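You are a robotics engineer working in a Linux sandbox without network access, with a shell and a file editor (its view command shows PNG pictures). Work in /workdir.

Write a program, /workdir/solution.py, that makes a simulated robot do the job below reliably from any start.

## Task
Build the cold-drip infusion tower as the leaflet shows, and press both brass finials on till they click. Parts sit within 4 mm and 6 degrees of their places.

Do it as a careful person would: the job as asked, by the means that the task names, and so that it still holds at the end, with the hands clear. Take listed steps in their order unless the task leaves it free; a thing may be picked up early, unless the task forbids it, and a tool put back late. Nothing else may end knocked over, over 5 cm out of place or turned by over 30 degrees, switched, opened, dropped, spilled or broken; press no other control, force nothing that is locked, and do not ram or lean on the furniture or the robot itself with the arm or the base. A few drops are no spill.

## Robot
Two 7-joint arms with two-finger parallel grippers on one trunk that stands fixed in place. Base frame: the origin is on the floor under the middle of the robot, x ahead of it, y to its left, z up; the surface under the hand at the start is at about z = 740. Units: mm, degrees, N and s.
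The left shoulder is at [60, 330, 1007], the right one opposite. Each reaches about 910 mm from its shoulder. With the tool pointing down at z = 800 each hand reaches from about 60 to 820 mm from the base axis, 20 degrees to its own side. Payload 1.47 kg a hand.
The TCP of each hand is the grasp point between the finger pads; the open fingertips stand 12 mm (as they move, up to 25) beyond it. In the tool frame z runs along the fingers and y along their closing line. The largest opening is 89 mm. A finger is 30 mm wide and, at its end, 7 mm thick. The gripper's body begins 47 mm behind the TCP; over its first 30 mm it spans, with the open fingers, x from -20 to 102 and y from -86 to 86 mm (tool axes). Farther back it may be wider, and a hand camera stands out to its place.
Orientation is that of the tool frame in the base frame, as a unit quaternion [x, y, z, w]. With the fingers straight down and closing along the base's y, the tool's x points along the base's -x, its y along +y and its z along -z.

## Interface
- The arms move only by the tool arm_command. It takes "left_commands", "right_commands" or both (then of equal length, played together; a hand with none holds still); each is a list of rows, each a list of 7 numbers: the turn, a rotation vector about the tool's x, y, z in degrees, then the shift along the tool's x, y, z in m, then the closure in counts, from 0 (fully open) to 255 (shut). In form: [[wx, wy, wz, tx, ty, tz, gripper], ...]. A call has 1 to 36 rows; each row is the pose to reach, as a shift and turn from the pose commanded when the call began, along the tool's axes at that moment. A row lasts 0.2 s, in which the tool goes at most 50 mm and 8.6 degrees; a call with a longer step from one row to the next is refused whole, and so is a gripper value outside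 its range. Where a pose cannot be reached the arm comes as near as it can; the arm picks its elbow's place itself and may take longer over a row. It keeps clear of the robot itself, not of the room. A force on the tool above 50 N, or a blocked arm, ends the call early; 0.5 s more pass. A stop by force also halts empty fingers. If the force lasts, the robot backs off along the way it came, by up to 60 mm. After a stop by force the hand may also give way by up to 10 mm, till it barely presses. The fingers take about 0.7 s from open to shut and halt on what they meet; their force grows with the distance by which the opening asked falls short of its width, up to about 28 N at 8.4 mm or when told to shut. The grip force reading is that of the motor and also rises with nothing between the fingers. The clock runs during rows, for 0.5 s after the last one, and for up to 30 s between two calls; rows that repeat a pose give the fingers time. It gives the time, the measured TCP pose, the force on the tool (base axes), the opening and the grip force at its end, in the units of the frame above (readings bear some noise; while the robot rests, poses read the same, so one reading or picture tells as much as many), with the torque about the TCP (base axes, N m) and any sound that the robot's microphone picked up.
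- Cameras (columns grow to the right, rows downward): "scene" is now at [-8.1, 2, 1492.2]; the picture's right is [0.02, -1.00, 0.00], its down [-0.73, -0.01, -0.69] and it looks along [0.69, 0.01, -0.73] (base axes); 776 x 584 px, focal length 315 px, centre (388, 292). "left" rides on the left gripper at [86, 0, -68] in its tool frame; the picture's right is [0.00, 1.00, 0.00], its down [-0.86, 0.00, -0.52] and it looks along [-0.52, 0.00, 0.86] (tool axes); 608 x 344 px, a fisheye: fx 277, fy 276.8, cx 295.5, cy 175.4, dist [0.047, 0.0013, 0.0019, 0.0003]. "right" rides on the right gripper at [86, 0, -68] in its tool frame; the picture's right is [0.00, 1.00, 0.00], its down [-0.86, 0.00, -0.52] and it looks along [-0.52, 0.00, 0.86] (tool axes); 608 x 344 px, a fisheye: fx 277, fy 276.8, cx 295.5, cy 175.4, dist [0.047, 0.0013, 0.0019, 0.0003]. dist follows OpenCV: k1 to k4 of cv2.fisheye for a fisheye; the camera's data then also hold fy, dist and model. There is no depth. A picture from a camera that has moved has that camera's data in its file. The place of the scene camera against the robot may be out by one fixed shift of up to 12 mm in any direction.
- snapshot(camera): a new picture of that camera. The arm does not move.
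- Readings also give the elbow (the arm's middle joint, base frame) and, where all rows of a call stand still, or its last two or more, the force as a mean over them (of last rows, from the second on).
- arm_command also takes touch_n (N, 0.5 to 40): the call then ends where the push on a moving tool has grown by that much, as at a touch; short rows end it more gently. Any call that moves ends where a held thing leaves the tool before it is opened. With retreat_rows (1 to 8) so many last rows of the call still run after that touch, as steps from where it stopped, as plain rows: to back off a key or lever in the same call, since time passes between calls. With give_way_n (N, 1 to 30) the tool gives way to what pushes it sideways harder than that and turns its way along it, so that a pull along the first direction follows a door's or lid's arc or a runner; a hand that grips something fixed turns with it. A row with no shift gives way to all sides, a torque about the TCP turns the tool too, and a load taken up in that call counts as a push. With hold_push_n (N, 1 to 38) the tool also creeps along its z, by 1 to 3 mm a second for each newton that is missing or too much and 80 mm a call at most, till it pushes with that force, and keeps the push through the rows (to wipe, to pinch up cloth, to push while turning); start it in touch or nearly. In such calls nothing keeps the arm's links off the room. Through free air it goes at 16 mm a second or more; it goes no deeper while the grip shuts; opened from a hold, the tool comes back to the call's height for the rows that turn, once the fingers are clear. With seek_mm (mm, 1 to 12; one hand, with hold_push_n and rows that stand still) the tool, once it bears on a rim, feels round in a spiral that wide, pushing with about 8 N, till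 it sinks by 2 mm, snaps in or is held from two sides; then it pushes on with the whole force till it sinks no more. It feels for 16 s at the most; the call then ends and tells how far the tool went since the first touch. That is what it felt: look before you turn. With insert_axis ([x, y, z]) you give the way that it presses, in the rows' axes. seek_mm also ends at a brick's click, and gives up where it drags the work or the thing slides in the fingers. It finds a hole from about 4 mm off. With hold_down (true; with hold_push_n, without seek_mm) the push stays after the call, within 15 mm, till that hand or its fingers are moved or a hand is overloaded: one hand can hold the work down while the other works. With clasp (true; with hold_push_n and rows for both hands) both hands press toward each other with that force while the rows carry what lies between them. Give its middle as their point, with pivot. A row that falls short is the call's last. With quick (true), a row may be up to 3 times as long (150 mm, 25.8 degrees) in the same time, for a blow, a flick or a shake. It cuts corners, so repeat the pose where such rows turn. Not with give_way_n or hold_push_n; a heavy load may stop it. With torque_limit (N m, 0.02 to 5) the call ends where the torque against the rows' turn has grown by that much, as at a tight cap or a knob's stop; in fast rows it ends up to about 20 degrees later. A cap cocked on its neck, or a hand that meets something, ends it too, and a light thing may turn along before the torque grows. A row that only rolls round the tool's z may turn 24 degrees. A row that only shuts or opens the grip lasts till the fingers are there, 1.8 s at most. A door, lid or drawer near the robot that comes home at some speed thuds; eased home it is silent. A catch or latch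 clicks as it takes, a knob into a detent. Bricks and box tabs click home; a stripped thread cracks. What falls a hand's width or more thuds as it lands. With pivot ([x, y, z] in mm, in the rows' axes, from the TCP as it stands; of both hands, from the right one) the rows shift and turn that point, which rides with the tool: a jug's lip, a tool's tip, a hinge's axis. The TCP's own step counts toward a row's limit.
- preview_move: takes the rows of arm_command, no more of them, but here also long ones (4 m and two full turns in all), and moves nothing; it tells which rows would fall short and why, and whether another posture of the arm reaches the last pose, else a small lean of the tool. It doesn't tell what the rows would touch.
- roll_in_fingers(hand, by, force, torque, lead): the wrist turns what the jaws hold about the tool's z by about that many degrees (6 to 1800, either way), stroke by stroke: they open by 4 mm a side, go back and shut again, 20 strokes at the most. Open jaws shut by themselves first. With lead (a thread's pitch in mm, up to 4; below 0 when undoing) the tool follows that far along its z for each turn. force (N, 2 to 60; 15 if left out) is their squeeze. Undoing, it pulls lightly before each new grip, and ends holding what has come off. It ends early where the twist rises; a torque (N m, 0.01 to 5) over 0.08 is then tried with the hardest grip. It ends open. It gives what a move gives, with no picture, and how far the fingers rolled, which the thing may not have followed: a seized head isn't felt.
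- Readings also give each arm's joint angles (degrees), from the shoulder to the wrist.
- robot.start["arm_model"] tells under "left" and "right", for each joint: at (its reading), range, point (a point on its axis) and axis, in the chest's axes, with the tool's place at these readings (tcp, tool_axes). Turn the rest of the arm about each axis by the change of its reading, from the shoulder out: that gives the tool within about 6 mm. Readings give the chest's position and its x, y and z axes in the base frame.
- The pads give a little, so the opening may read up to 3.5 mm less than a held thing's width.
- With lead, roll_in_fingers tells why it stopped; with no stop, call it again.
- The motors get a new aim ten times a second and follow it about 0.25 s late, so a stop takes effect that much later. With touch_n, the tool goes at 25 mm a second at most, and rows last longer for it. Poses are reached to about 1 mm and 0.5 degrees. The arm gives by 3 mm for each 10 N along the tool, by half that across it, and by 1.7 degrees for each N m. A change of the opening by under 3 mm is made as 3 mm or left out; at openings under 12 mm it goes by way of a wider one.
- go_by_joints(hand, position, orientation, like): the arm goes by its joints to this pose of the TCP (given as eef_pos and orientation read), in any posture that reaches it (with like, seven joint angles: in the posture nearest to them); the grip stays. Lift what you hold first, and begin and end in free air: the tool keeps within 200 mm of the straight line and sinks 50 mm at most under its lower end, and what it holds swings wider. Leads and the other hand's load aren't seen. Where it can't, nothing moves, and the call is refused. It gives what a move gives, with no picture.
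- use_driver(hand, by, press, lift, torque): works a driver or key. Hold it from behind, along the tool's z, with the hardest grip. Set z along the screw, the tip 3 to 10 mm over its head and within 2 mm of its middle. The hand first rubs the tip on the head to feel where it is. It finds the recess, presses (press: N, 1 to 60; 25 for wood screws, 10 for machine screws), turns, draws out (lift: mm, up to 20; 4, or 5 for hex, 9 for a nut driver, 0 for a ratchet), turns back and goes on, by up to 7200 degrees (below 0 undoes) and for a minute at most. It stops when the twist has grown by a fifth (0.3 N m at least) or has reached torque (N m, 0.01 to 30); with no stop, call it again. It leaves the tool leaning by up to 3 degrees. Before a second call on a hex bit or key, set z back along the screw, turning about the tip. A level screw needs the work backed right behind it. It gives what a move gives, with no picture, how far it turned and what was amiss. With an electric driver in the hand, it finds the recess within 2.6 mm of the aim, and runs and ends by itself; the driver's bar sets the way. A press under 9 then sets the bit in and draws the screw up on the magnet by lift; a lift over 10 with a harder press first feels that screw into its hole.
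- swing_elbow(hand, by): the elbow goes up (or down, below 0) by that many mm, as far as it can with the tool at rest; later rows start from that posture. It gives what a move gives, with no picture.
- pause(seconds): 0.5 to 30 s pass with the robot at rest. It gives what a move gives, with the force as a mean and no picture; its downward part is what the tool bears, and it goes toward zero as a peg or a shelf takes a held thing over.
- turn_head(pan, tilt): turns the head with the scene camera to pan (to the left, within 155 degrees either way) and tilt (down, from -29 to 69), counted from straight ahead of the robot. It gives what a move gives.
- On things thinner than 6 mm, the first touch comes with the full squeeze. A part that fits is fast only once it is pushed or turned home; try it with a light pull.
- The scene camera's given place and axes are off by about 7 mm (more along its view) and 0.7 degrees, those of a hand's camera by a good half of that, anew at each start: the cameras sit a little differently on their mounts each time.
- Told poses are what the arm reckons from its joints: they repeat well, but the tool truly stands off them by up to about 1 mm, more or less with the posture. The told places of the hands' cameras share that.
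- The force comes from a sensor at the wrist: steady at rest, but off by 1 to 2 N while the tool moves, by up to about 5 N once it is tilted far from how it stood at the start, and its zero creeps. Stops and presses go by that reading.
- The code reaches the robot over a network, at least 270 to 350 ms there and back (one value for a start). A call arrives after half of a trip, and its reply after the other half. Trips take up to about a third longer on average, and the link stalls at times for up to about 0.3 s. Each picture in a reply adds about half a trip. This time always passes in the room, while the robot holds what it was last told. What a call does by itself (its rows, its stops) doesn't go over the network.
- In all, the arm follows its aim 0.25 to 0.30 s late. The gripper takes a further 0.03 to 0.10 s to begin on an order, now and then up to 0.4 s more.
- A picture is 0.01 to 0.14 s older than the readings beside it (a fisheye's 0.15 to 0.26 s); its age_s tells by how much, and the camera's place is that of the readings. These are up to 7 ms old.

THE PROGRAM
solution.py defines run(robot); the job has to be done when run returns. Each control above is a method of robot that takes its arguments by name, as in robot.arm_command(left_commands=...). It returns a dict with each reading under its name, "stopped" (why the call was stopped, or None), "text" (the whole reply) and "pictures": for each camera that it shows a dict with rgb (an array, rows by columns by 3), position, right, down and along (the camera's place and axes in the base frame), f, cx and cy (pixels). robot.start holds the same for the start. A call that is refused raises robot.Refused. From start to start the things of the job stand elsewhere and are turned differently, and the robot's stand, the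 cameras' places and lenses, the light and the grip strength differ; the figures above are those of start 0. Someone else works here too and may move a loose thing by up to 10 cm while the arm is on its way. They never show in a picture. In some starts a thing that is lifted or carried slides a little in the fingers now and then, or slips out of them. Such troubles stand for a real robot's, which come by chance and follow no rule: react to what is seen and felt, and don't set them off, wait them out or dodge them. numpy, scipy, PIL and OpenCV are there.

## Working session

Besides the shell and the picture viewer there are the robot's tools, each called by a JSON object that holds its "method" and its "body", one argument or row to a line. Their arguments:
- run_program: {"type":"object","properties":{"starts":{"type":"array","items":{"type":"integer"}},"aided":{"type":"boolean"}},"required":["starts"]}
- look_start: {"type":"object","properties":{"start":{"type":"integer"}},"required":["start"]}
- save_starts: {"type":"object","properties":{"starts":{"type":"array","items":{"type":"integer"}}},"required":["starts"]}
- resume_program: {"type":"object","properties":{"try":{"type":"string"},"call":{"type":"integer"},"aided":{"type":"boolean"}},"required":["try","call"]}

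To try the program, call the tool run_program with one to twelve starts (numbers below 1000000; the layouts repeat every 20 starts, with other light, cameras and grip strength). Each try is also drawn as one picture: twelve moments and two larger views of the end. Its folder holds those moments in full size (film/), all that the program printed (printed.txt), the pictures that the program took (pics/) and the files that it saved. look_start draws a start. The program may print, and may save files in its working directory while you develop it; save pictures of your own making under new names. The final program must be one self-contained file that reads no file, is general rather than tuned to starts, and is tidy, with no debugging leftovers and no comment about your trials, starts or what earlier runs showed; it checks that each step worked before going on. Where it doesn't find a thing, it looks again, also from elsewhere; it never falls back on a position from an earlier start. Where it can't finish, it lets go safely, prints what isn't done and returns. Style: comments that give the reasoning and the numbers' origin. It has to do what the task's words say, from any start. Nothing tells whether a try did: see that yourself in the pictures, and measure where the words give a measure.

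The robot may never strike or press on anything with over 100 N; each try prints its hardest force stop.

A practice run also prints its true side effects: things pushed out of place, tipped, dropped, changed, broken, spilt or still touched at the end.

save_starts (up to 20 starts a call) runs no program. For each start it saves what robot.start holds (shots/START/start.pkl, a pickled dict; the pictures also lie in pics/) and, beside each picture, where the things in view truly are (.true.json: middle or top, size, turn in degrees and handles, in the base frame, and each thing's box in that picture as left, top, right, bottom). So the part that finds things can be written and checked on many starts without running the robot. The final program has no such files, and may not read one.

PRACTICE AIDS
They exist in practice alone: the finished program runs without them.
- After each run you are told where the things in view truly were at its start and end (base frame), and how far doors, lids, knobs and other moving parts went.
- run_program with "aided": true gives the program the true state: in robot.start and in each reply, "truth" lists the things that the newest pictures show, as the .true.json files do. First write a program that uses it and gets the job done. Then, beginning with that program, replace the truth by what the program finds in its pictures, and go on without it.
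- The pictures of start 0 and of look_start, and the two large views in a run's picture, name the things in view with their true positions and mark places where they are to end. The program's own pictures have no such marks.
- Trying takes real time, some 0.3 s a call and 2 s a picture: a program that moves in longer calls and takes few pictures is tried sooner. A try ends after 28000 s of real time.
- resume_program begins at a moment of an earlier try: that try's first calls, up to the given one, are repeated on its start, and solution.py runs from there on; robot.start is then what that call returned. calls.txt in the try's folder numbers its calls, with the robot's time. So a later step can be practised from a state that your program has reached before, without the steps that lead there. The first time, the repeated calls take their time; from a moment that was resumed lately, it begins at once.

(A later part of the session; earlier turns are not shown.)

```bash
cd /workdir; grep -v "^   \(base\|set\|vessel\)\|route\|^  base" runs/037_start268/dev.txt | cut -c1-150 | head -75
```

```text
  survey wooden lid 1.84 [1.84, 0.83, 0.5] 16 err[-0.5  0.1  0.6] lean 179.1/180
SPOT inf 281.6892518139942 [[   0.6   -0.2   -0.8]
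 [ 451.8 -337.   766.7]]
PICK wooden lid left 184.0 [330 160] 9.5 65.0 [ 8. 47. 10. 70.  5. 77. 39.] call 32
   look 0.52 moved [ 1.2  0.4 -0.3] False err[0.7 0.4 0.4] lean 178.7/180
   near 0.44 moved [-0.2 -0.  -0.6] err[ 0.5  0.4 -0.2] lean 179.1/180 False
   grip 54.5 [-0.1  0.2 -0.1 -0.2 -0.3 -1.4]
   held 0.57 [-0.  -0.8  0.  -0.5  0.9  0.1] before err[ 0.1  0.9 -0.2] lean 179.1/180 after err[-0.  -0.2 -0.2] lean 179.6/180
PLACE 27.0 15 [ 57.  55.  10.  66. -28.  43.  73.] call 41
   held 0.59 [ 0.8 -0.1 -0.1 -2.  -0.4  0.6] before err[ 1.  -0.1 -1.1] lean 140.0/140 after err[-0.7  0.4 -2.5] lean 140.3/140
   over (0, 0) [-0.9  0.7  0.3] 
   down -2.8 False [-0.8  0.6  3.5] 54.5 []
   put [4.8 2.1 0.3] err[1.8 0.1 0.5] lean 143.4/141
PICK wooden lid right 270.0 [  0. 115.] 9.5 65.0 [-19.  24.  10. 110.   9.  72.  22.] call 50
   look 0.49 moved [-3.8  0.8 -1.6] False err[-2.   0.9 -1.1] lean 140.7/141
   near 0.54 moved [-0.3  0.   0.4] err[-2.2  1.  -0.7] lean 140.5/141 False
   grip 54.5 [-0.  -0.1 -0.3  0.  -0.5 -0.4]
   held 0.51 [ 0.  -0.4 -0.   0.1  0.3  0.5] before err[-2.3  1.5  0. ] lean 140.7/142 after err[-2.6  1.4 -0.5] lean 141.1/142
PLACE 91.0 90 [   0.   23.   10.  125.  107.  104. -148.] call 60
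  [refused] go_by_joints it found no way there; nothing moved
   held 0.6 [ 0.1  1.2 -0.   0.6  0.3  1.9] before err[-0.3  2.  -1.8] lean 0.2/1 after err[-0.1  3.4 -0.4] lean 1.0/1
   on drip reservoir 0.18 err[-0.2  2.2  0.3] lean 0.3/0
Trouble: the drip reservoir does not show where it stood.
PLACE 18.0 0 [-15.  14.  10. 125.  11.  65.  22.] call 65
   held 0.47 [-0.1 -2.5  0.1 -1.6  0.3 -1.1] before err[-3.4  1.4 -3.4] lean 140.5/142 after err[-4.4  1.8 -1.8] lean 142.9/142
   over (0, 0) [ 0.2 -0.3  0.5] 
   down -1.1 True [0.7 0.2 0.8] 54.5 []
   put [ 3.1 -0.6 -0.5] err[-1.1  0.4 -0.2] lean 141.5/141
  survey wooden lid 1.41 [1.41, 1.35, 1.33] 16 err[0.7 1.  0.7] lean 141.4/141
PICK wooden lid right 265.0 [  0. 115.] 9.5 65.0 [-17.  23.  10. 111.   7.  71.  21.] call 106
   look 0.47 moved [-2.2 -0.5 -0.7] False err[-1.5  0.5 -0.1] lean 141.5/141
   near 0.52 moved [-0.9  0.7  0.4] err[-2.4  1.2  0.4] lean 140.7/141 False
   grip 54.5 [ 0.1 -0.4 -0.5  1.4 -0.3 -0.2]
   held 0.51 [-0.1  0.1  0.1  0.4  0.1  0.7] before err[-2.5  1.3 -0.1] lean 140.9/141 after err[-2.6  1.2 -0.9] lean 140.8/141
PLACE 89.0 90 [  -0.   23.   10.  125.  107.  104. -148.] call 114
  [refused] go_by_joints it found no way there; nothing moved
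   held 0.6 [-0.3  1.9  0.2 -0.2  0.   1.3] before err[-0.4  1.9 -1.2] lean 0.1/1 after err[-0.3  3.1 -0.7] lean 1.8/1
   on drip reservoir 0.19 err[-0.6  2.6 -0. ] lean 0.4/0
Trouble: the drip reservoir does not show where it stood.
PLACE 23.0 0 [-16.  16.  10. 123.  11.  66.  21.] call 119
   held 0.52 [ 0.5 -1.8 -0.4  1.3  0.2 -0.5] before err[-5.7  3.  -0.3] lean 140.6/144 after err[-4.7  2.3 -0.5] lean 142.4/144
   over (0, 0) [0.4 0.  0.8] 
   down -0.7 True [0.9 0.5 0.4] 53.9 []
   put [ 2.2 -1.3 -0.8] err[-1.1  1.  -0.5] lean 141.0/141
  survey wooden lid 1.33 [1.33, 1.32, 0.83] 16 err[0.9 1.1 0.8] lean 141.0/141
  survey wooden lid 1.24 [1.24, 0.74, 0.71] 16 err[0.3 0.7 0.2] lean 141.0/141
PICK wooden lid right 265.0 [  0. 115.] 9.5 65.0 [-18.  22.  10. 112.   8.  70.  22.] call 205
   look 0.48 moved [-2.4  0.8 -1. ] False err[-2.1  1.5 -0.7] lean 140.5/141
   near 0.4 moved [-0.3  0.2  0.9] err[-2.4  1.7  0.2] lean 140.3/141 False
   grip 53.6 [-0.1 -0.9 -0.2  0.4 -0.1  0.4]
   held 0.49 [-0.2  0.3  0.1 -0.2  0.   0.3] before err[-2.7  0.9  0.2] lean 140.3/141 after err[-3.   1.1  0.1] lean 140.0/141
PLACE 89.0 90 [   0.   22.   10.  126.  107.  103. -148.] call 213
  [refused] go_by_joints it found no way there; nothing moved
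  [refused] go_by_joints it found no way there; nothing moved
   held 0.59 [-0.1  1.1  0.1  0.7  0.3  1.6] before err[-0.6  2.5 -1.6] lean 0.2/1 after err[-0.4  3.7 -0.3] lean 0.9/1
   on drip reservoir 0.2 err[-0.4  2.5  0.1] lean 0.4/0
Trouble: the drip reservoir does not show where it stood.
PLACE 22.0 0 [-16.  16.  10. 124.  11.  66.  22.] call 220
   held 0.48 [ 0.1 -2.6 -0.1 -1.3  0.2 -1.1] before err[-3.   1.9 -2.6] lean 140.3/142 after err[-3.7  2.2 -1.1] lean 142.9/142
   over (0, 0) [-0.4 -0.4  0.1] 
   down -0.1 True [0.9 0.4 0.8] 53.6 []
   put [ 1.9 -0.3 -1. ] err[-2.5  0.4 -0.9] lean 140.6/141
  survey wooden lid 1.4 [1.4, 1.34, 0.95] 16 err[0.1 0.6 0.9] lean 141.5/141
  survey wooden lid 1.2 [1.2, 0.9, 0.85] 16 err[-0.3  0.2  0.3] lean 140.4/141
SHOVE wooden lid inf inf [] call 306
PICK wooden lid right 268.0 [ -0. 115.] 9.5 65.0 [-18.  22.  10. 113.   8.  69.  22.] call 306
   look 0.47 moved [-1.5  0.  -0.6] False err[-1.7  0.2 -0.3] lean 140.9/141
   near 0.49 moved [-1.6  0.7  0.6] err[-3.3  0.9  0.3] lean 140.1/141 False
   grip 53.6 [ 0.  -0.1  0.2  0.1 -0.6  0.5]
   held 0.51 [ 0.2  0.1 -0.1  0.3  0.2  0.5] before err[-2.5  1.5  0. ] lean 140.1/141 after err[-2.4  1.3 -0.5] lean 140.0/141
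PLACE 92.0 90 [   0.   22.   10.  126.  108.  103. -148.] call 315
  [refused] go_by_joints it found no way there; nothing moved
   held 0.6 [ 0.1  0.5 -0.   0.2  0.5  1.3] before err[-1.1  2.2 -1.3] lean 0.3/1 after err[-0.6  3.3 -0.5] lean 0.8/1
   on drip reservoir 0.17 err[-0.3  2.2  0. ] lean 0.2/0
Trouble: the drip reservoir does not show where it stood.
```

```bash
cd /workdir; ls; wc -l src/*
```

```text
__pycache__
ck.py
cl.py
dev.py
drift.py
e10.py
e11.py
e12.py
e13.py
e14.py
e15.py
e16.py
e17.py
ed.py
ex1.py
ex2.py
ex3.py
ex4.py
ex5.py
ex6.py
ex7.py
ex8.py
exp0.py
exp1.py
fin.py
geo.py
held.py
kin0.py
lib0.py
lint.py
mk.sh
mkck.py
moves.py
new_slide.py
o1.txt
o2.txt
o3.txt
o4.txt
old
p1.py
p2.py
p3.py
p4.py
p5.py
p6.py
pics
prof.py
resume.txt
runs
shots
slides.py
solution.py
src
start0
t1.py
t10.py
t11.py
t12.py
t13.py
t14.py
t15.py
t16.py
t17.py
t18.py
t19.py
t2.py
t20.py
t21.py
t22.py
t23.py
t24.py
t25.py
t26.py
t27.py
t28.py
t29.py
t3.py
t30.py
t31.py
t32.py
t33.py
t34.py
t35.py
t36.py
t37.py
t38.py
t39.py
t4.py
t40.py
t41.py
t42.py
t43.py
t44.py
t45.py
t46.py
t47.py
t48.py
t49.py
t5.py
t50.py
t51.py
t52.py
t53.py
t54.py
t55.py
t56.py
t57.py
t58.py
t59.py
t6.py
t60.py
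t61.py
t62.py
t63.py
t64.py
t65.py
t66.py
t67.py
t68.py
t69.py
t7.py
t70.py
t71.py
t72.py
t73.py
t74.py
t75.py
t76.py
t77.py
t78.py
t79.py
t8.py
t80.py
t81.py
t82.py
t83.py
t84.py
t85.py
t86.py
t87.py
t88.py
t89.py
t9.py
t90.py
tools_truth.py
und.py
v
    83 src/a_base.py
   183 src/b_arm.py
   230 src/c_shapes.py
   184 src/d_view.py
   282 src/e_find.py
   233 src/f_plan.py
   268 src/g_scene.py
   582 src/h_job.py
    98 src/z_dev.py
  2143 total
```

```bash
cd /workdir; cat src/h_job.py
```

```text
# ------------------------------------------------------------------ the job

# Costs of plans: an easy one has a deep grip and room to spare; beyond the tight
# one the fingers would pass within a millimetre or two of something.
EASY, TIGHT = 200, 300
MOST_TROUBLES = 12
MOST_TROUBLES = 6  # dev


def survey_poses(side):
    """Tool poses that look over the table from above all that stands on it.

    The first two and the last three are 80 mm apart, for stereo. They face many ways,
    which is what shows how the camera sits.
    """
    return [tool_pose([400, 70 * side, 1090], -170 * side, -12), tool_pose([400, -10 * side, 1090], -170 * side, -12),
            tool_pose([560, 60 * side, 1080], -90 * side, 10), tool_pose([520, 120 * side, 1080], 50 * side),
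            *(tool_pose([x, y * side, 1070], 0, 30) for x, y in ((560, 220), (560, 300), (480, 300)))]


def close_poses(room, aside):
    """Tool poses that look at this arm's side of the table patch by patch, also behind the tower."""
    poses = []
    for x, y in itertools.product((340, 570, 800), (-50, 160, 370)):
        patch = aside + [x, y * SIDE[room.arm.name], TABLE + 30]
        # The patch is then in the picture's middle, and the fingertips stay above the tallest loose part.
        options = np.array([tool_pose(patch, yaw, tilt) @ shift([60, 0, -190])
                            for yaw in range(0, 360, 30) for tilt in (0, 20, 40)])
        costs = rate_moves(room, np.stack([options, options], 1), 89)[1]
        if costs.min() < EASY / 2:
            poses.append(options[costs.argmin()])
    return poses


def pick_chain(tool):
    """Tool poses to look from, to grasp at, and to lift to: out of any holder."""
    return [tool @ shift(-BACK_OFF * Z), tool, shift(45 * Z) @ tool]


def push_chains(part, way, far):
    """Sets of tool poses that push a lying part from one end: to look from, to begin at, to end at, and to leave.

    The shut fingers push with their narrow edge, the camera behind them, and may lean away from what the part lies against.
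    """
    rear = (part.centre - (part.shape.height / 2 + 20) * way) * [1, 1, 0] + (TABLE + 7) * Z
    yaw, ahead, back = np.degrees(np.arctan2(-way[1], -way[0])), shift((far + 5) * way), shift(-BACK_OFF * Z)
    tools = [shift(rear) @ turn(roll * way) @ tool_pose([0, 0, 0], yaw, tilt) @ shift([0, aside, -fingertip(0)])
             for roll in range(-45, 46, 15) for tilt in (0, 15, -15) for aside in (0, 7, -7)]
    return np.array([[tool @ back, tool, ahead @ tool, ahead @ tool @ back] for tool in tools])


def place_chain(seat, spin, grip):
    """Tool poses to look from, to enter from, to let go at, and to draw back to."""
    tool = seat.pose @ turn(spin * Z) @ inverse(grip)
    over = shift((seat.depth + 5) * Z) @ tool
    # From a little way back the part does not hide its seat from the camera.
    return [shift(18 * Z + 30 * unit(np.cross(tool[:3, 1], Z))) @ over, over, tool, tool @ shift(-BACK_OFF * Z)]


def plan_place(room, seat, hold, grip):
    """The best cost, spin about the part's own axis, and first posture for a part held like this."""
    spins = (0, 180) if seat.shape.flat else range(0, 360, 15)
    chains = np.array([place_chain(seat, spin, grip) for spin in spins])
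    postures, costs = rate_moves(room, chains, hold.release)
    # A level hand that reaches across the tower has its middle behind the camera.
    costs += 1.5 * np.maximum(chains[:, 0, :3, 2] @ seat.pose[:3, 0] * seat.along - 20, 0)
    # A finger that met the table first would let the part fall the rest of the way.
    spheres = hand_spheres(hold.width)
    costs += 15 * np.maximum(TABLE - (apply(chains[:, 2], spheres[:, :3])[..., 2] - spheres[:, 3]).min(1), 0)
    return costs.min(), spins[costs.argmin()], postures[costs.argmin()]


Plan = namedtuple("Plan", "cost arm part hold choice posture goal")


class Grasps:
    """The ways in which the arms of these rooms can take a part as it rests; rated once, for any goal."""

    def __init__(self, rooms, part, holds=None):
        self.rooms, self.part, self.holds, self.rated = rooms, part, holds_for(part)[:holds], {}

    def rate(self, room, hold):
        """Cost, choice, grasp and first posture of each way that is open, the cheapest first."""
        part, choices = self.part, hold.choices(self.part)
        grasps = np.array([hold.grasp(part.pose, *choice) for choice in choices])
        postures, costs = rate_moves(room, np.array([pick_chain(part.pose @ grasp) for grasp in grasps]), hold.approach)
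        spheres = hand_spheres(hold.approach)
        costs[(part.shape.depth(apply(grasps, spheres[:, :3])) + spheres[:, 3]).max(1) > 0] = np.inf
        for k in np.flatnonzero(np.isfinite(costs)):
            tilt, shallow = choices[k][1], hold.shallowness(grasps[k])
            # Upright hands grip and see best.
            costs[k] += 0.4 * angle((part.pose @ grasps[k])[:3, 2], -Z) + 8 * (tilt < 0) + 20 * shallow
            costs[k] += 300 * (not part.shape.flat) * max(3.5 - hold.depth + shallow, 0)  # a round thing is squeezed out
            costs[k] += 50 * (part.shape.glassy and abs(tilt - 46) < 12)  # it would be seen from its open end
            costs[k] += 100 * isinstance(hold, SpareHold)
        return [(costs[k], choices[k], grasps[k], postures[k]) for k in np.argsort(costs) if np.isfinite(costs[k])]

    def ways(self, room, hold):
        if (room, hold) not in self.rated:
            self.rated[room, hold] = self.rate(room, hold)
        return self.rated[room, hold]

    def least_cost(self):
        return min((way[0] for room in self.rooms for hold in self.holds for way in self.ways(room, hold)), default=np.inf)

    def plan(self, goal):
        """The best plan to bring the part to a seat or a spot. Spare holds are a last resort."""
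        best = Plan(np.inf, None, self.part, None, None, None, goal)
        for hold in self.holds:
            for room in self.rooms:
                placing = {}
                for cost, choice, grasp, posture in self.ways(room, hold):
                    # With the camera far under the hand, it sees the seat too flatly and comes near the tower.
                    if cost < best.cost and not (choice[1] < -45 and isinstance(goal, Seat)):
                        key = choice[0 if goal.shape.flat else 1:]  # a round part goes in at any yaw
                        if key not in placing:
                            placing[key] = plan_place(room, goal, hold, inverse(grasp))[0]
                        cost += placing[key] + 0.4 * angle((goal.pose @ grasp)[:3, 2], -Z)
                        if cost < best.cost:
                            best = Plan(cost, room.arm, self.part, hold, choice, posture, goal)
            if best.cost < TIGHT:
                break
        return best


class Builder:
    # Where to try next when a part will not go in, in mm along and across the camera's
    # sight. The chamfers catch about 2 mm, and the pictures tell least along the sight.
    NUDGES = [(0, 0), (0, 0), (2, 0), (-2, 0), (0, 2), (0, -2), (3.5, 0), (-3.5, 0)]

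    def __init__(self, robot):
        self.robot, self.scene = robot, Scene()
        self.arms = [Arm(robot, name) for name in SIDE]
        self.cameras = {name: Camera() for name in SIDE}
        self.surveys = 0
        self.failures = 0  # troubles since the last step that went well
        self.origin = None  # the spot from which the held part was taken
        self.early_moves = 0  # how often it was planned to move a finial before its turn

    # ---- looking and moving

    def other(self, arm):
        return self.arms[arm is self.arms[0]]

    def room(self, arm):
        other = self.other(arm)
        return Room(arm, other, other.joints, self.scene.points(arm.load), self.scene.wall)

    def planned_rooms(self, scene, part):
        """Each arm's room for handling a part, once the other arm rests."""
        return [Room(arm, self.other(arm), REST, scene.points(part), scene.wall) for arm in self.arms]

    def look(self, arm):
        if arm.load:
            arm.load.pose = arm.pose @ arm.grip
        picture = self.robot.snapshot(camera=arm.name)["pictures"][arm.name]
        return View(picture, self.cameras[arm.name], arm.pose, arm.width)

    def travel(self, arm, joints, pose=None):
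        """Goes through free air to a posture, with whatever the hand holds."""
        spheres = hand_spheres(arm.width)
        if arm.load:
            load = apply(arm.grip, arm.load.shape.skin[thin_out(arm.load.shape.skin, 10)])
            spheres = np.vstack([spheres, np.column_stack([load, np.full(len(load), 2)])])
        arm.doubts.append(joints)
        *stops, _ = self.room(arm).route(joints, spheres)
        for stop in stops:
            arm.swing(stop)
        arm.swing(joints, pose)
        arm.doubts.pop()

    def rest(self, arm):
        if abs(arm.joints - REST).max() > 5:
            self.travel(arm, REST)

    def sweep(self, arm, closely=False):
        """Pictures of the table from this hand; each new survey takes them from other places."""
        top = self.scene.points()[:, 2].max(initial=0) if self.scene.base else 0
        aside = 45 * turn(137 * self.surveys * Z)[:3, 0] * (self.surveys > 0)
        raised, views = shift(aside + np.clip(top - 1010, 0, 40) * Z), []
        self.rest(self.other(arm))
        for pose in close_poses(self.room(arm), aside) if closely else raised @ survey_poses(SIDE[arm.name]):
            posture, reached = arm.solve(pose[None])
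            if reached[0] and self.room(arm).arm_gaps(posture)[0] > 5:
                self.travel(arm, posture[0], pose)
                views.append(self.look(arm))
        return views

    def survey(self, closely):
        """Finds where all is. To look `closely` takes longer, but shows what is faint or hidden from afar."""
        for arm in self.arms:
            if arm.closure:
                self.rest(arm)
                arm.set_width(89)
        sweeps = [self.sweep(arm) for arm in self.arms]
        for views in sweeps:
            learn_cast(views)
        self.surveys += 1
        self.scene.update(sweeps)
        if closely:
            self.scene.update(sweeps, [view for arm in self.arms for view in self.sweep(arm, closely)])

    # ---- taking a part

    def grasps(self, scene, part):
        return Grasps(self.planned_rooms(scene, part), part)

    def detour(self, scene, direct):
        """A plan that sets the part down where its way in this scene is easier; else the direct one."""
        part, best = direct.part, (direct.cost, direct)
        grasps, rooms = self.grasps(self.scene, part), self.planned_rooms(scene, part)
        for spots in itertools.islice(self.scene.spots(part), 8):
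            for spot in spots:
                plan = grasps.plan(spot)
                if plan.cost < best[0] - 20:
                    onward = Grasps(rooms, Thing(part.shape, spot.pose), holds=1).plan(direct.goal).cost
                    # The harder of the two ways counts, and a little more for there being two.
                    best = min(best, (max(onward, plan.cost) + 20, plan), key=lambda pair: pair[0])
            if best[0] < EASY:
                break
        print("SPOT", direct.cost, best[0], best[1].goal.pose[:3, 2:].T)  # dev
        return best[1]

    def make_way(self, direct):
        """A plan that takes away a loose part which hems in the wanted one; else the direct plan."""
        wanted = direct.part.centre
        near = [part for part in self.scene.loose if part.pose is not None and 0 < norm(part.centre - wanted) < 130]
        for part in sorted(near, key=lambda part: norm(part.centre - wanted)):
            grasps, standing = self.grasps(self.scene, part), shift(part.centre * [-1, -1, 0]) @ part.pose
            for spot in itertools.chain(*itertools.islice(self.scene.spots(part, [standing]), 6)):
                if not spot.snug and norm(spot.pose[:3, 3] - wanted) > 160:
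                    plan = grasps.plan(spot)
                    if plan.cost < TIGHT:
                        return plan
        return direct

    def plan_ahead(self):
        """A plan to move a finial that the tower would shut in, if there is one."""
        future = self.scene.foreseen(FINIAL)
        for part in future.loose:
            if part.shape is FINIAL and part.pose is not None and self.early_moves < 6:
                plan = self.grasps(future, part).plan(future.empty_seats()[0])
                plan = self.detour(future, plan) if plan.cost > EASY else plan
                if isinstance(plan.goal, Spot):
                    self.early_moves += 1
                    return plan
        return None

    def plan(self, seat):
        parts = [part for part in self.scene.loose if part.shape is seat.shape and part.pose is not None]
        if not parts:
            raise Trouble(f"no {seat.shape.name} is to be seen")
        plan = min((self.grasps(self.scene, part).plan(seat) for part in parts), key=lambda plan: plan.cost)
        if plan.cost > TIGHT:
            plan = self.detour(self.scene, plan)
        if plan.cost > TIGHT:
            plan = self.make_way(plan)
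        return plan

    def inspect(self, arm, part, width, posture, pose):
        """Goes to look at a loose part from close by, with the fingers open by this width."""
        before = Thing(part.shape, part.pose)
        self.rest(self.other(arm))
        arm.set_width(width)
        self.travel(arm, posture, pose)
        view = self.look(arm)
        share = locate(part, view, self.scene.things(part), self.scene.clutter)
        print("   look", round(share, 2), "moved", part.centre - before.centre, part.astray, dev_err(part))  # dev
        if share < 0.8 * plain(part, view):
            self.scene.phantoms.append(before)
            raise Trouble(f"the {part.shape.name} is not where it was seen")
        self.scene.sort_clutter(part)

    def shove(self, part):
        """Pushes a part that lies along some edge lengthwise, to where it can be grasped; False if that won't help."""
        rooms, axis = self.planned_rooms(self.scene, part), unit(part.pose[:3, 2] * [1, 1, 0])
        # After three failures in a row, a new place is worth trying even if the old one looks good.
        now = np.inf if self.failures > 2 else Grasps(rooms, part).least_cost()
        plans = []
        for way in (axis, -axis) if now > TIGHT + 100 and abs(part.lean - 90) < 20 else ():
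            for far in (30, 50, 70, 90, 110):
                moved = Thing(part.shape, shift(far * way) @ part.pose)
                if np.sum(moved.depth(rooms[0].tree.data) > 3) > 1:
                    break
                chains, then = push_chains(part, way, far), Grasps(rooms, moved).least_cost()
                for room in rooms:
                    postures, costs = rate_moves(room, chains, 0)
                    k = costs.argmin()
                    plans.append((max(costs[k], then) + far, room.arm, postures[k], chains[k], far * way))
< truncated lines 292-304 >
...ave[None], arm.joints)[0][0], leave)
        return True

    def pick(self, plan):
        """Picks up the plan's part; False if it lies elsewhere than was thought, so that a new plan is needed."""
        cost, arm, part, hold, choice, posture, _ = plan
        if not np.isfinite(cost):
            # It may be a false match among the clutter. It may also be real, so it is doubted only once.
            if not any(map(part.overlaps, self.scene.phantoms)):
                self.scene.phantoms.append(Thing(part.shape, part.pose))
            raise Trouble(f"no grasp brings the {part.shape.name} to its place")
        print("PICK", part.shape.name, arm.name, np.round(plan.cost), np.round(choice), hold.height, hold.approach, posture.round(), "call", _DEV["n"])  # dev
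        tool = part.pose @ hold.grasp(part.pose, *choice)
        self.inspect(arm, part, hold.approach, posture, pick_chain(tool)[0])
        spin, move = difference(tool, part.pose @ hold.grasp(part.pose, *choice))
        return norm(move) < 6 and norm(spin) < 10 and self.grasp(arm, part, hold, choice)

    def grasp(self, arm, part, hold, choice):
        """Goes in from where the hand has looked, and lifts the part; False if it has been moved."""
        start = arm.pose
        arm.doubts.append(arm.joints)
        touched = arm.line(part.pose @ hold.grasp(part.pose, *choice), step=5, touch_n=5)
        seen, view = Thing(part.shape, part.pose), self.look(arm)
        spread = np.minimum(resting_spread(part), [2, 2, 2, 1.5, 1.5, 1.5])
        share = fit(seen, [view], spread, self.scene.things(part), reach=6)
        print("   near", round(share, 2), "moved", seen.centre - part.centre, dev_err(seen), touched)  # dev
        if touched or share < 0.7 * plain(part, view):
            arm.line(start)
            if touched:
                raise Trouble(f"something is in the way of the {part.shape.name}")
            return False
        part.pose = seen.pose
        tool = part.pose @ hold.grasp(part.pose, *choice)
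        if norm(tool[:3, 3] - arm.pose[:3, 3]) > 2:
            arm.line(tool, step=2, touch_n=5)
        arm.set_width(0)
        print("   grip", arm.width, np.concatenate(difference(tool, arm.pose)))  # dev
        if abs(arm.width - hold.width) > 4:
            arm.set_width(hold.approach)
            arm.line(start)
            raise Trouble(f"the fingers did not close on the {part.shape.name}")
        arm.doubts.pop()
        # The jaws centre the part between them and square it to their pads.
        grip = inverse(arm.pose) @ part.pose
        pivot = apply(grip, hold.height * Z)[0]
        square = turn(np.degrees(np.cross(grip[:3, 2], grip[:3, 2] * [1, 0, 1])))
        arm.load, arm.hold, arm.pulled, arm.bumped = part, hold, unit(-arm.pose[2, :3] * [1, 0, 1]), False
        arm.grip = shift(pivot * [1, 0, 1]) @ square @ shift(-pivot) @ grip
        self.origin = None if part.astray else Spot(part.shape, part.pose)
        return self.lift(arm)

    def lift(self, arm):
        """Lifts what has been gripped. If it slides far, it is put back, to be gripped anew."""
        part, low, rested, grip, width = arm.load, arm.pose, arm.load.pose, arm.grip, arm.width
        arm.line(pick_chain(low)[2], step=10)
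        self.measure_load(arm)
        slid = norm(apply(arm.grip, arm.hold.height * Z) - apply(grip, arm.hold.height * Z))[0]
        loose = slid > 6 or abs(arm.width - width) > 2.5
        part.slides += loose
        # A standing part that has also swung would miss its holder, or topple.
        swung = angle(rested[:3, 2], Z) < 45 and angle(rested[:3, 2], part.pose[:3, 2]) > 5
        if not loose or swung or part.slides > 2:
            return True
        print("   SLID", round(slid, 1), arm.width, width)  # dev
        arm.line(low, step=2, touch_n=4)
        part.pose, arm.load = rested, None
        arm.set_width(arm.hold.approach)
        arm.line(arm.pose @ shift(-BACK_OFF * Z))
        return False

    # ---- setting it down

    def measure_load(self, arm):
        """Finds how the part sits in the fingers; returns the picture, and how well it showed there."""
        view, part = self.look(arm), arm.load
        pads = arm.pose @ shift(apply(arm.grip, arm.hold.height * Z)[0] * [1, 0, 1])
        before = dev_err(part)  # dev
        play = part.shape.height - arm.hold.height + arm.hold.depth
        share = find_slide(part, view, pads, arm.pulled, play, arm.bumped)
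        print("   held", round(share, 2), np.concatenate(difference(pads, part.pose @ inverse(arm.grip) @ inverse(view.tool) @ pads)), "before", before, "after", dev_err(part))  # dev
        arm.grip = inverse(arm.pose) @ part.pose
        return view, share

    def hover(self, arm, seat):
        """Brings the part near its seat and measures both; returns the spin with which it goes in."""
        for _ in range(4):
            cost, spin, posture = plan_place(self.room(arm), seat, arm.hold, arm.grip)
            print("PLACE", np.round(cost), spin, posture.round(), "call", _DEV["n"])  # dev
            if not np.isfinite(cost):
                break
            self.travel(arm, posture, place_chain(seat, spin, arm.grip)[0])
            view, share = self.measure_load(arm)
            if seat.on:
                if share < CHANCE:
                    raise Trouble(f"it does not show how the {seat.shape.name} sits in the fingers")
                self.scene.measure_seat(seat, view)
                self.scene.check_vessels(view)
            turned, move = difference(arm.pose, place_chain(seat, spin, arm.grip)[0])
            if norm(turned) < 5 and norm(move) < 12:
                return spin
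        raise Trouble(f"the {seat.shape.name} can't be brought to its place as it is held")

    def lower(self, arm, seat):
        """Lowers the part by feel till it rests on its seat, trying round about if it is caught."""
        allowed = min(seat.depth / 2, 6)  # a part that is caught on the rim stands twice as high
        for attempt, nudge in enumerate(self.NUDGES):
            spin = self.hover(arm, seat)
            _, over, seated, _ = place_chain(seat, spin, arm.grip)
            sight = unit(np.cross(Z, seated[:3, 1]))
            nudged = shift(nudge[0] * sight + nudge[1] * seated[:3, 1])
            arm.line(nudged @ over, step=10)
            print("   over", nudge, (arm.pose @ arm.grip - nudged @ over @ arm.grip)[:3, 3], dev_tip(self, arm, seat))  # dev
            # Slowly where it enters and where it lands, since a stop takes a quarter second.
            heights = [seat.depth + 5]
            while heights[-1] > -5:
                slow = not 6 < heights[-1] < seat.depth - 3
                heights.append(heights[-1] - (1.3 if slow else min(4.5, heights[-1] - 5)))
            touched = arm.command([shift(height * Z) @ nudged @ seated for height in heights[1:]], touch_n=5)
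            short = arm.pose[2, 3] - seated[2, 3]
            print("   down", round(short, 1), touched, arm.read("force"), arm.width, dev_text(arm))  # dev
            if not seat.snug:
                return
            if short > allowed or not touched:
                # It may have slid in the fingers and be home all the same.
                self.measure_load(arm)
                short = arm.load.pose[2, 3] - seat.pose[2, 3]
                print("   short", round(short, 1))  # dev
            if short < allowed and angle((arm.pose @ arm.grip)[:3, 2], seat.pose[:3, 2]) < 5:
                return
            arm.line(shift((over[2, 3] - arm.pose[2, 3] + 15) * Z) @ arm.pose, step=5)
            if attempt == 0:
                arm.doubts.append(arm.joints)  # from another side, the pictures err in another way
        arm.doubts.append(arm.joints)
        raise Trouble(f"the {seat.shape.name} does not go into its place")

    def place(self, arm, seat):
        part, clicks = arm.load, arm.clicks
        self.lower(arm, seat)
        part.pose, part.astray, arm.load = seat.pose, False, None
        if seat.on:
            self.scene.loose.remove(part)
            seat.part, seat.filled = part, True
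            seat.unclicked, seat.presses = part.shape is FINIAL and arm.clicks == clicks, 0
        arm.set_width(arm.hold.release)
        if part.lean > 45:
            self.robot.pause(seconds=2)  # the fingers, barely open, keep it from rolling away
        arm.line(arm.pose @ shift(-BACK_OFF * Z))
        if not seat.on:
            locate(part, self.look(arm), self.scene.things(part), self.scene.clutter)
            print("   put", part.centre - apply(seat.pose, part.shape.centre)[0], dev_err(part))  # dev
            return
        seat.checked = self.scene.sits(seat, [self.look(arm)])
        if not seat.checked:
            raise Trouble(f"the {part.shape.name} does not seem to sit in its place")

    def press(self, seat):
        """Presses a finial down with the shut fingertips until it clicks."""
        finial = seat.part

        def tool(yaw, tilt):
            # A hand that has to lean to reach so far presses with the lower edge of its tips.
            return tool_pose(finial.top, yaw, tilt) @ shift([15 * (tilt > 0), 0, -fingertip(0)])

        angles = np.array(list(itertools.product(range(0, 360, 15), range(0, 61, 15))))
        chains = np.array([[shift(40 * Z) @ tool(*pair), tool(*pair)] for pair in angles])
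        plans = []
        for room in self.planned_rooms(self.scene, finial):
            postures, costs = rate_moves(room, chains, 60)
            k = np.argmin(costs + angles[:, 1])
            plans.append((costs[k] + angles[k, 1], angles[k], postures[k], room.arm))
        cost, pair, posture, arm = min(plans, key=lambda plan: plan[0])
        print("PRESS", arm.name, np.round(cost), pair, posture.round(), "call", _DEV["n"])  # dev
        if not np.isfinite(cost):
            raise Trouble("no hand reaches the top of the finial")
        self.rest(self.other(arm))
        arm.set_width(60)  # to see between the fingers
        self.travel(arm, posture, shift(40 * Z) @ tool(*pair))
        view = self.look(arm)
        self.scene.measure_seat(seat, view)
        finial.pose = seat.pose
        share = fit(finial, [view], [0, 0, 0, 1, 1, 0.5], self.scene.things(finial), reach=4)
        print("   finial", round(share, 2), dev_err(finial))  # dev
        if share < 0.6 * plain(finial):
            raise Trouble("the finial is not on its pin")
        arm.set_width(0)
        arm.line(shift(6 * Z) @ tool(*pair), step=10)
        idle, clicks = arm.read("force")[2], arm.clicks
        arm.line(shift(-6 * Z) @ tool(*pair), step=1, touch_n=3)
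        start, pushed = arm.pose, np.zeros(3)
        seat.presses += 1
        try:
            for _ in range(25):
                force, drift = arm.read("force")[2] - idle, (arm.pose - start)[:3, 3]
                print("   push", round(force, 1), drift, dev_text(arm))  # dev
                # Push fits take 45 N at most; the finial has only 2 mm to go.
                if arm.clicks > clicks or force > 45 or norm(drift) > 6:
                    break
                # The arm gives by 3 mm or more for 10 N, and sideways too, which would tip the tower.
                step = -drift * [1, 1, 0] - np.clip(0.3 * (48 - force), 1, 4) * Z
                arm.command([shift(step) @ arm.pose] * 3)
                pushed += step
        finally:
            seat.unclicked = arm.clicks == clicks
            arm.line(shift(-pushed * (not arm.reading["stopped"])) @ arm.pose, step=5)
            arm.line(shift(40 * Z) @ arm.pose)
        if seat.unclicked:
            arm.doubts.append(posture)
            raise Trouble("the finial did not click")

    # ---- all of it

    def let_go(self):
        """Sets down what a hand holds: where it came from, on a free spot, or just as it hangs in the fingers."""
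        for arm in self.arms:
            if arm.load:
                room, part = self.room(arm), arm.load
                hanging = tool_pose([0, 0, 0], 0) @ arm.grip
                lowest = min(apply(hanging, part.shape.skin)[:, 2].min(), -fingertip(arm.width))
                spots = itertools.chain([self.origin] if self.origin else [], *self.scene.spots(part),
                                        *self.scene.spots(part, [shift((TABLE - lowest) * Z) @ hanging]))
                spot = next((spot for spot in spots if plan_place(room, spot, arm.hold, arm.grip)[0] < TIGHT), None)
                self.origin = None  # it gets one attempt only
                if not spot:
                    raise Trouble(f"there is nowhere to set the {part.shape.name} down")
                self.place(arm, spot)

    def work_on(self, seat):
        """Takes one step towards getting this seat done."""
        if seat.part:
            self.press(seat)
        else:
            # The posts are the first parts to stand in the hands' way.
            plan = seat.shape is LONG_POST and self.plan_ahead() or self.plan(seat)
            shoved = (plan.cost > TIGHT or self.failures > 2) and self.shove(plan.part)
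            if not shoved and self.pick(plan):
                self.place(plan.arm, plan.goal)

    def build(self):
        """Works through the leaflet. After any trouble it frees its hands and surveys anew."""
        troubles, sure = 0, False
        for _ in range(60):  # fifteen steps do if all goes well
            dev_checkpoint(self, sure)  # dev
            try:
                if not sure:
                    self.let_go()
                    self.survey(closely=self.failures > 1)
                    sure = True
                seat = next((seat for seat in self.scene.seats if seat.pending), None)
                if seat is None:
                    return
                self.work_on(seat)
                self.failures = 0
                for arm in self.arms:
                    arm.doubts.clear()
            except (Trouble, self.robot.Refused, ValueError, cv2.error) as trouble:  # the last two: a useless picture
                print(f"Trouble: {trouble}.")
                print(_tb.format_exc()) if isinstance(trouble, (ValueError, cv2.error)) else 0  # dev
                troubles, self.failures, sure = troubles + 1, self.failures + 1, False
                if troubles == MOST_TROUBLES:
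                    return

    def finish(self):
        """Leaves the hands empty and clear, and tells what isn't done."""
        for step in (self.let_go, *(lambda arm=arm: self.rest(arm) for arm in self.arms)):
            try:
                step()
            except (Trouble, self.robot.Refused) as trouble:
                print(f"Trouble: {trouble}.")
        missing = [seat.shape.name + (" (not clicked)" if seat.part else "") for seat in self.scene.seats
                   if not seat.part or seat.unclicked]
        print("Not done: " + ", ".join(missing) + "." if missing else "The tower is built.")


def run(robot):
    builder = Builder(robot)
    try:
        builder.build()
    finally:
        builder.finish()
```

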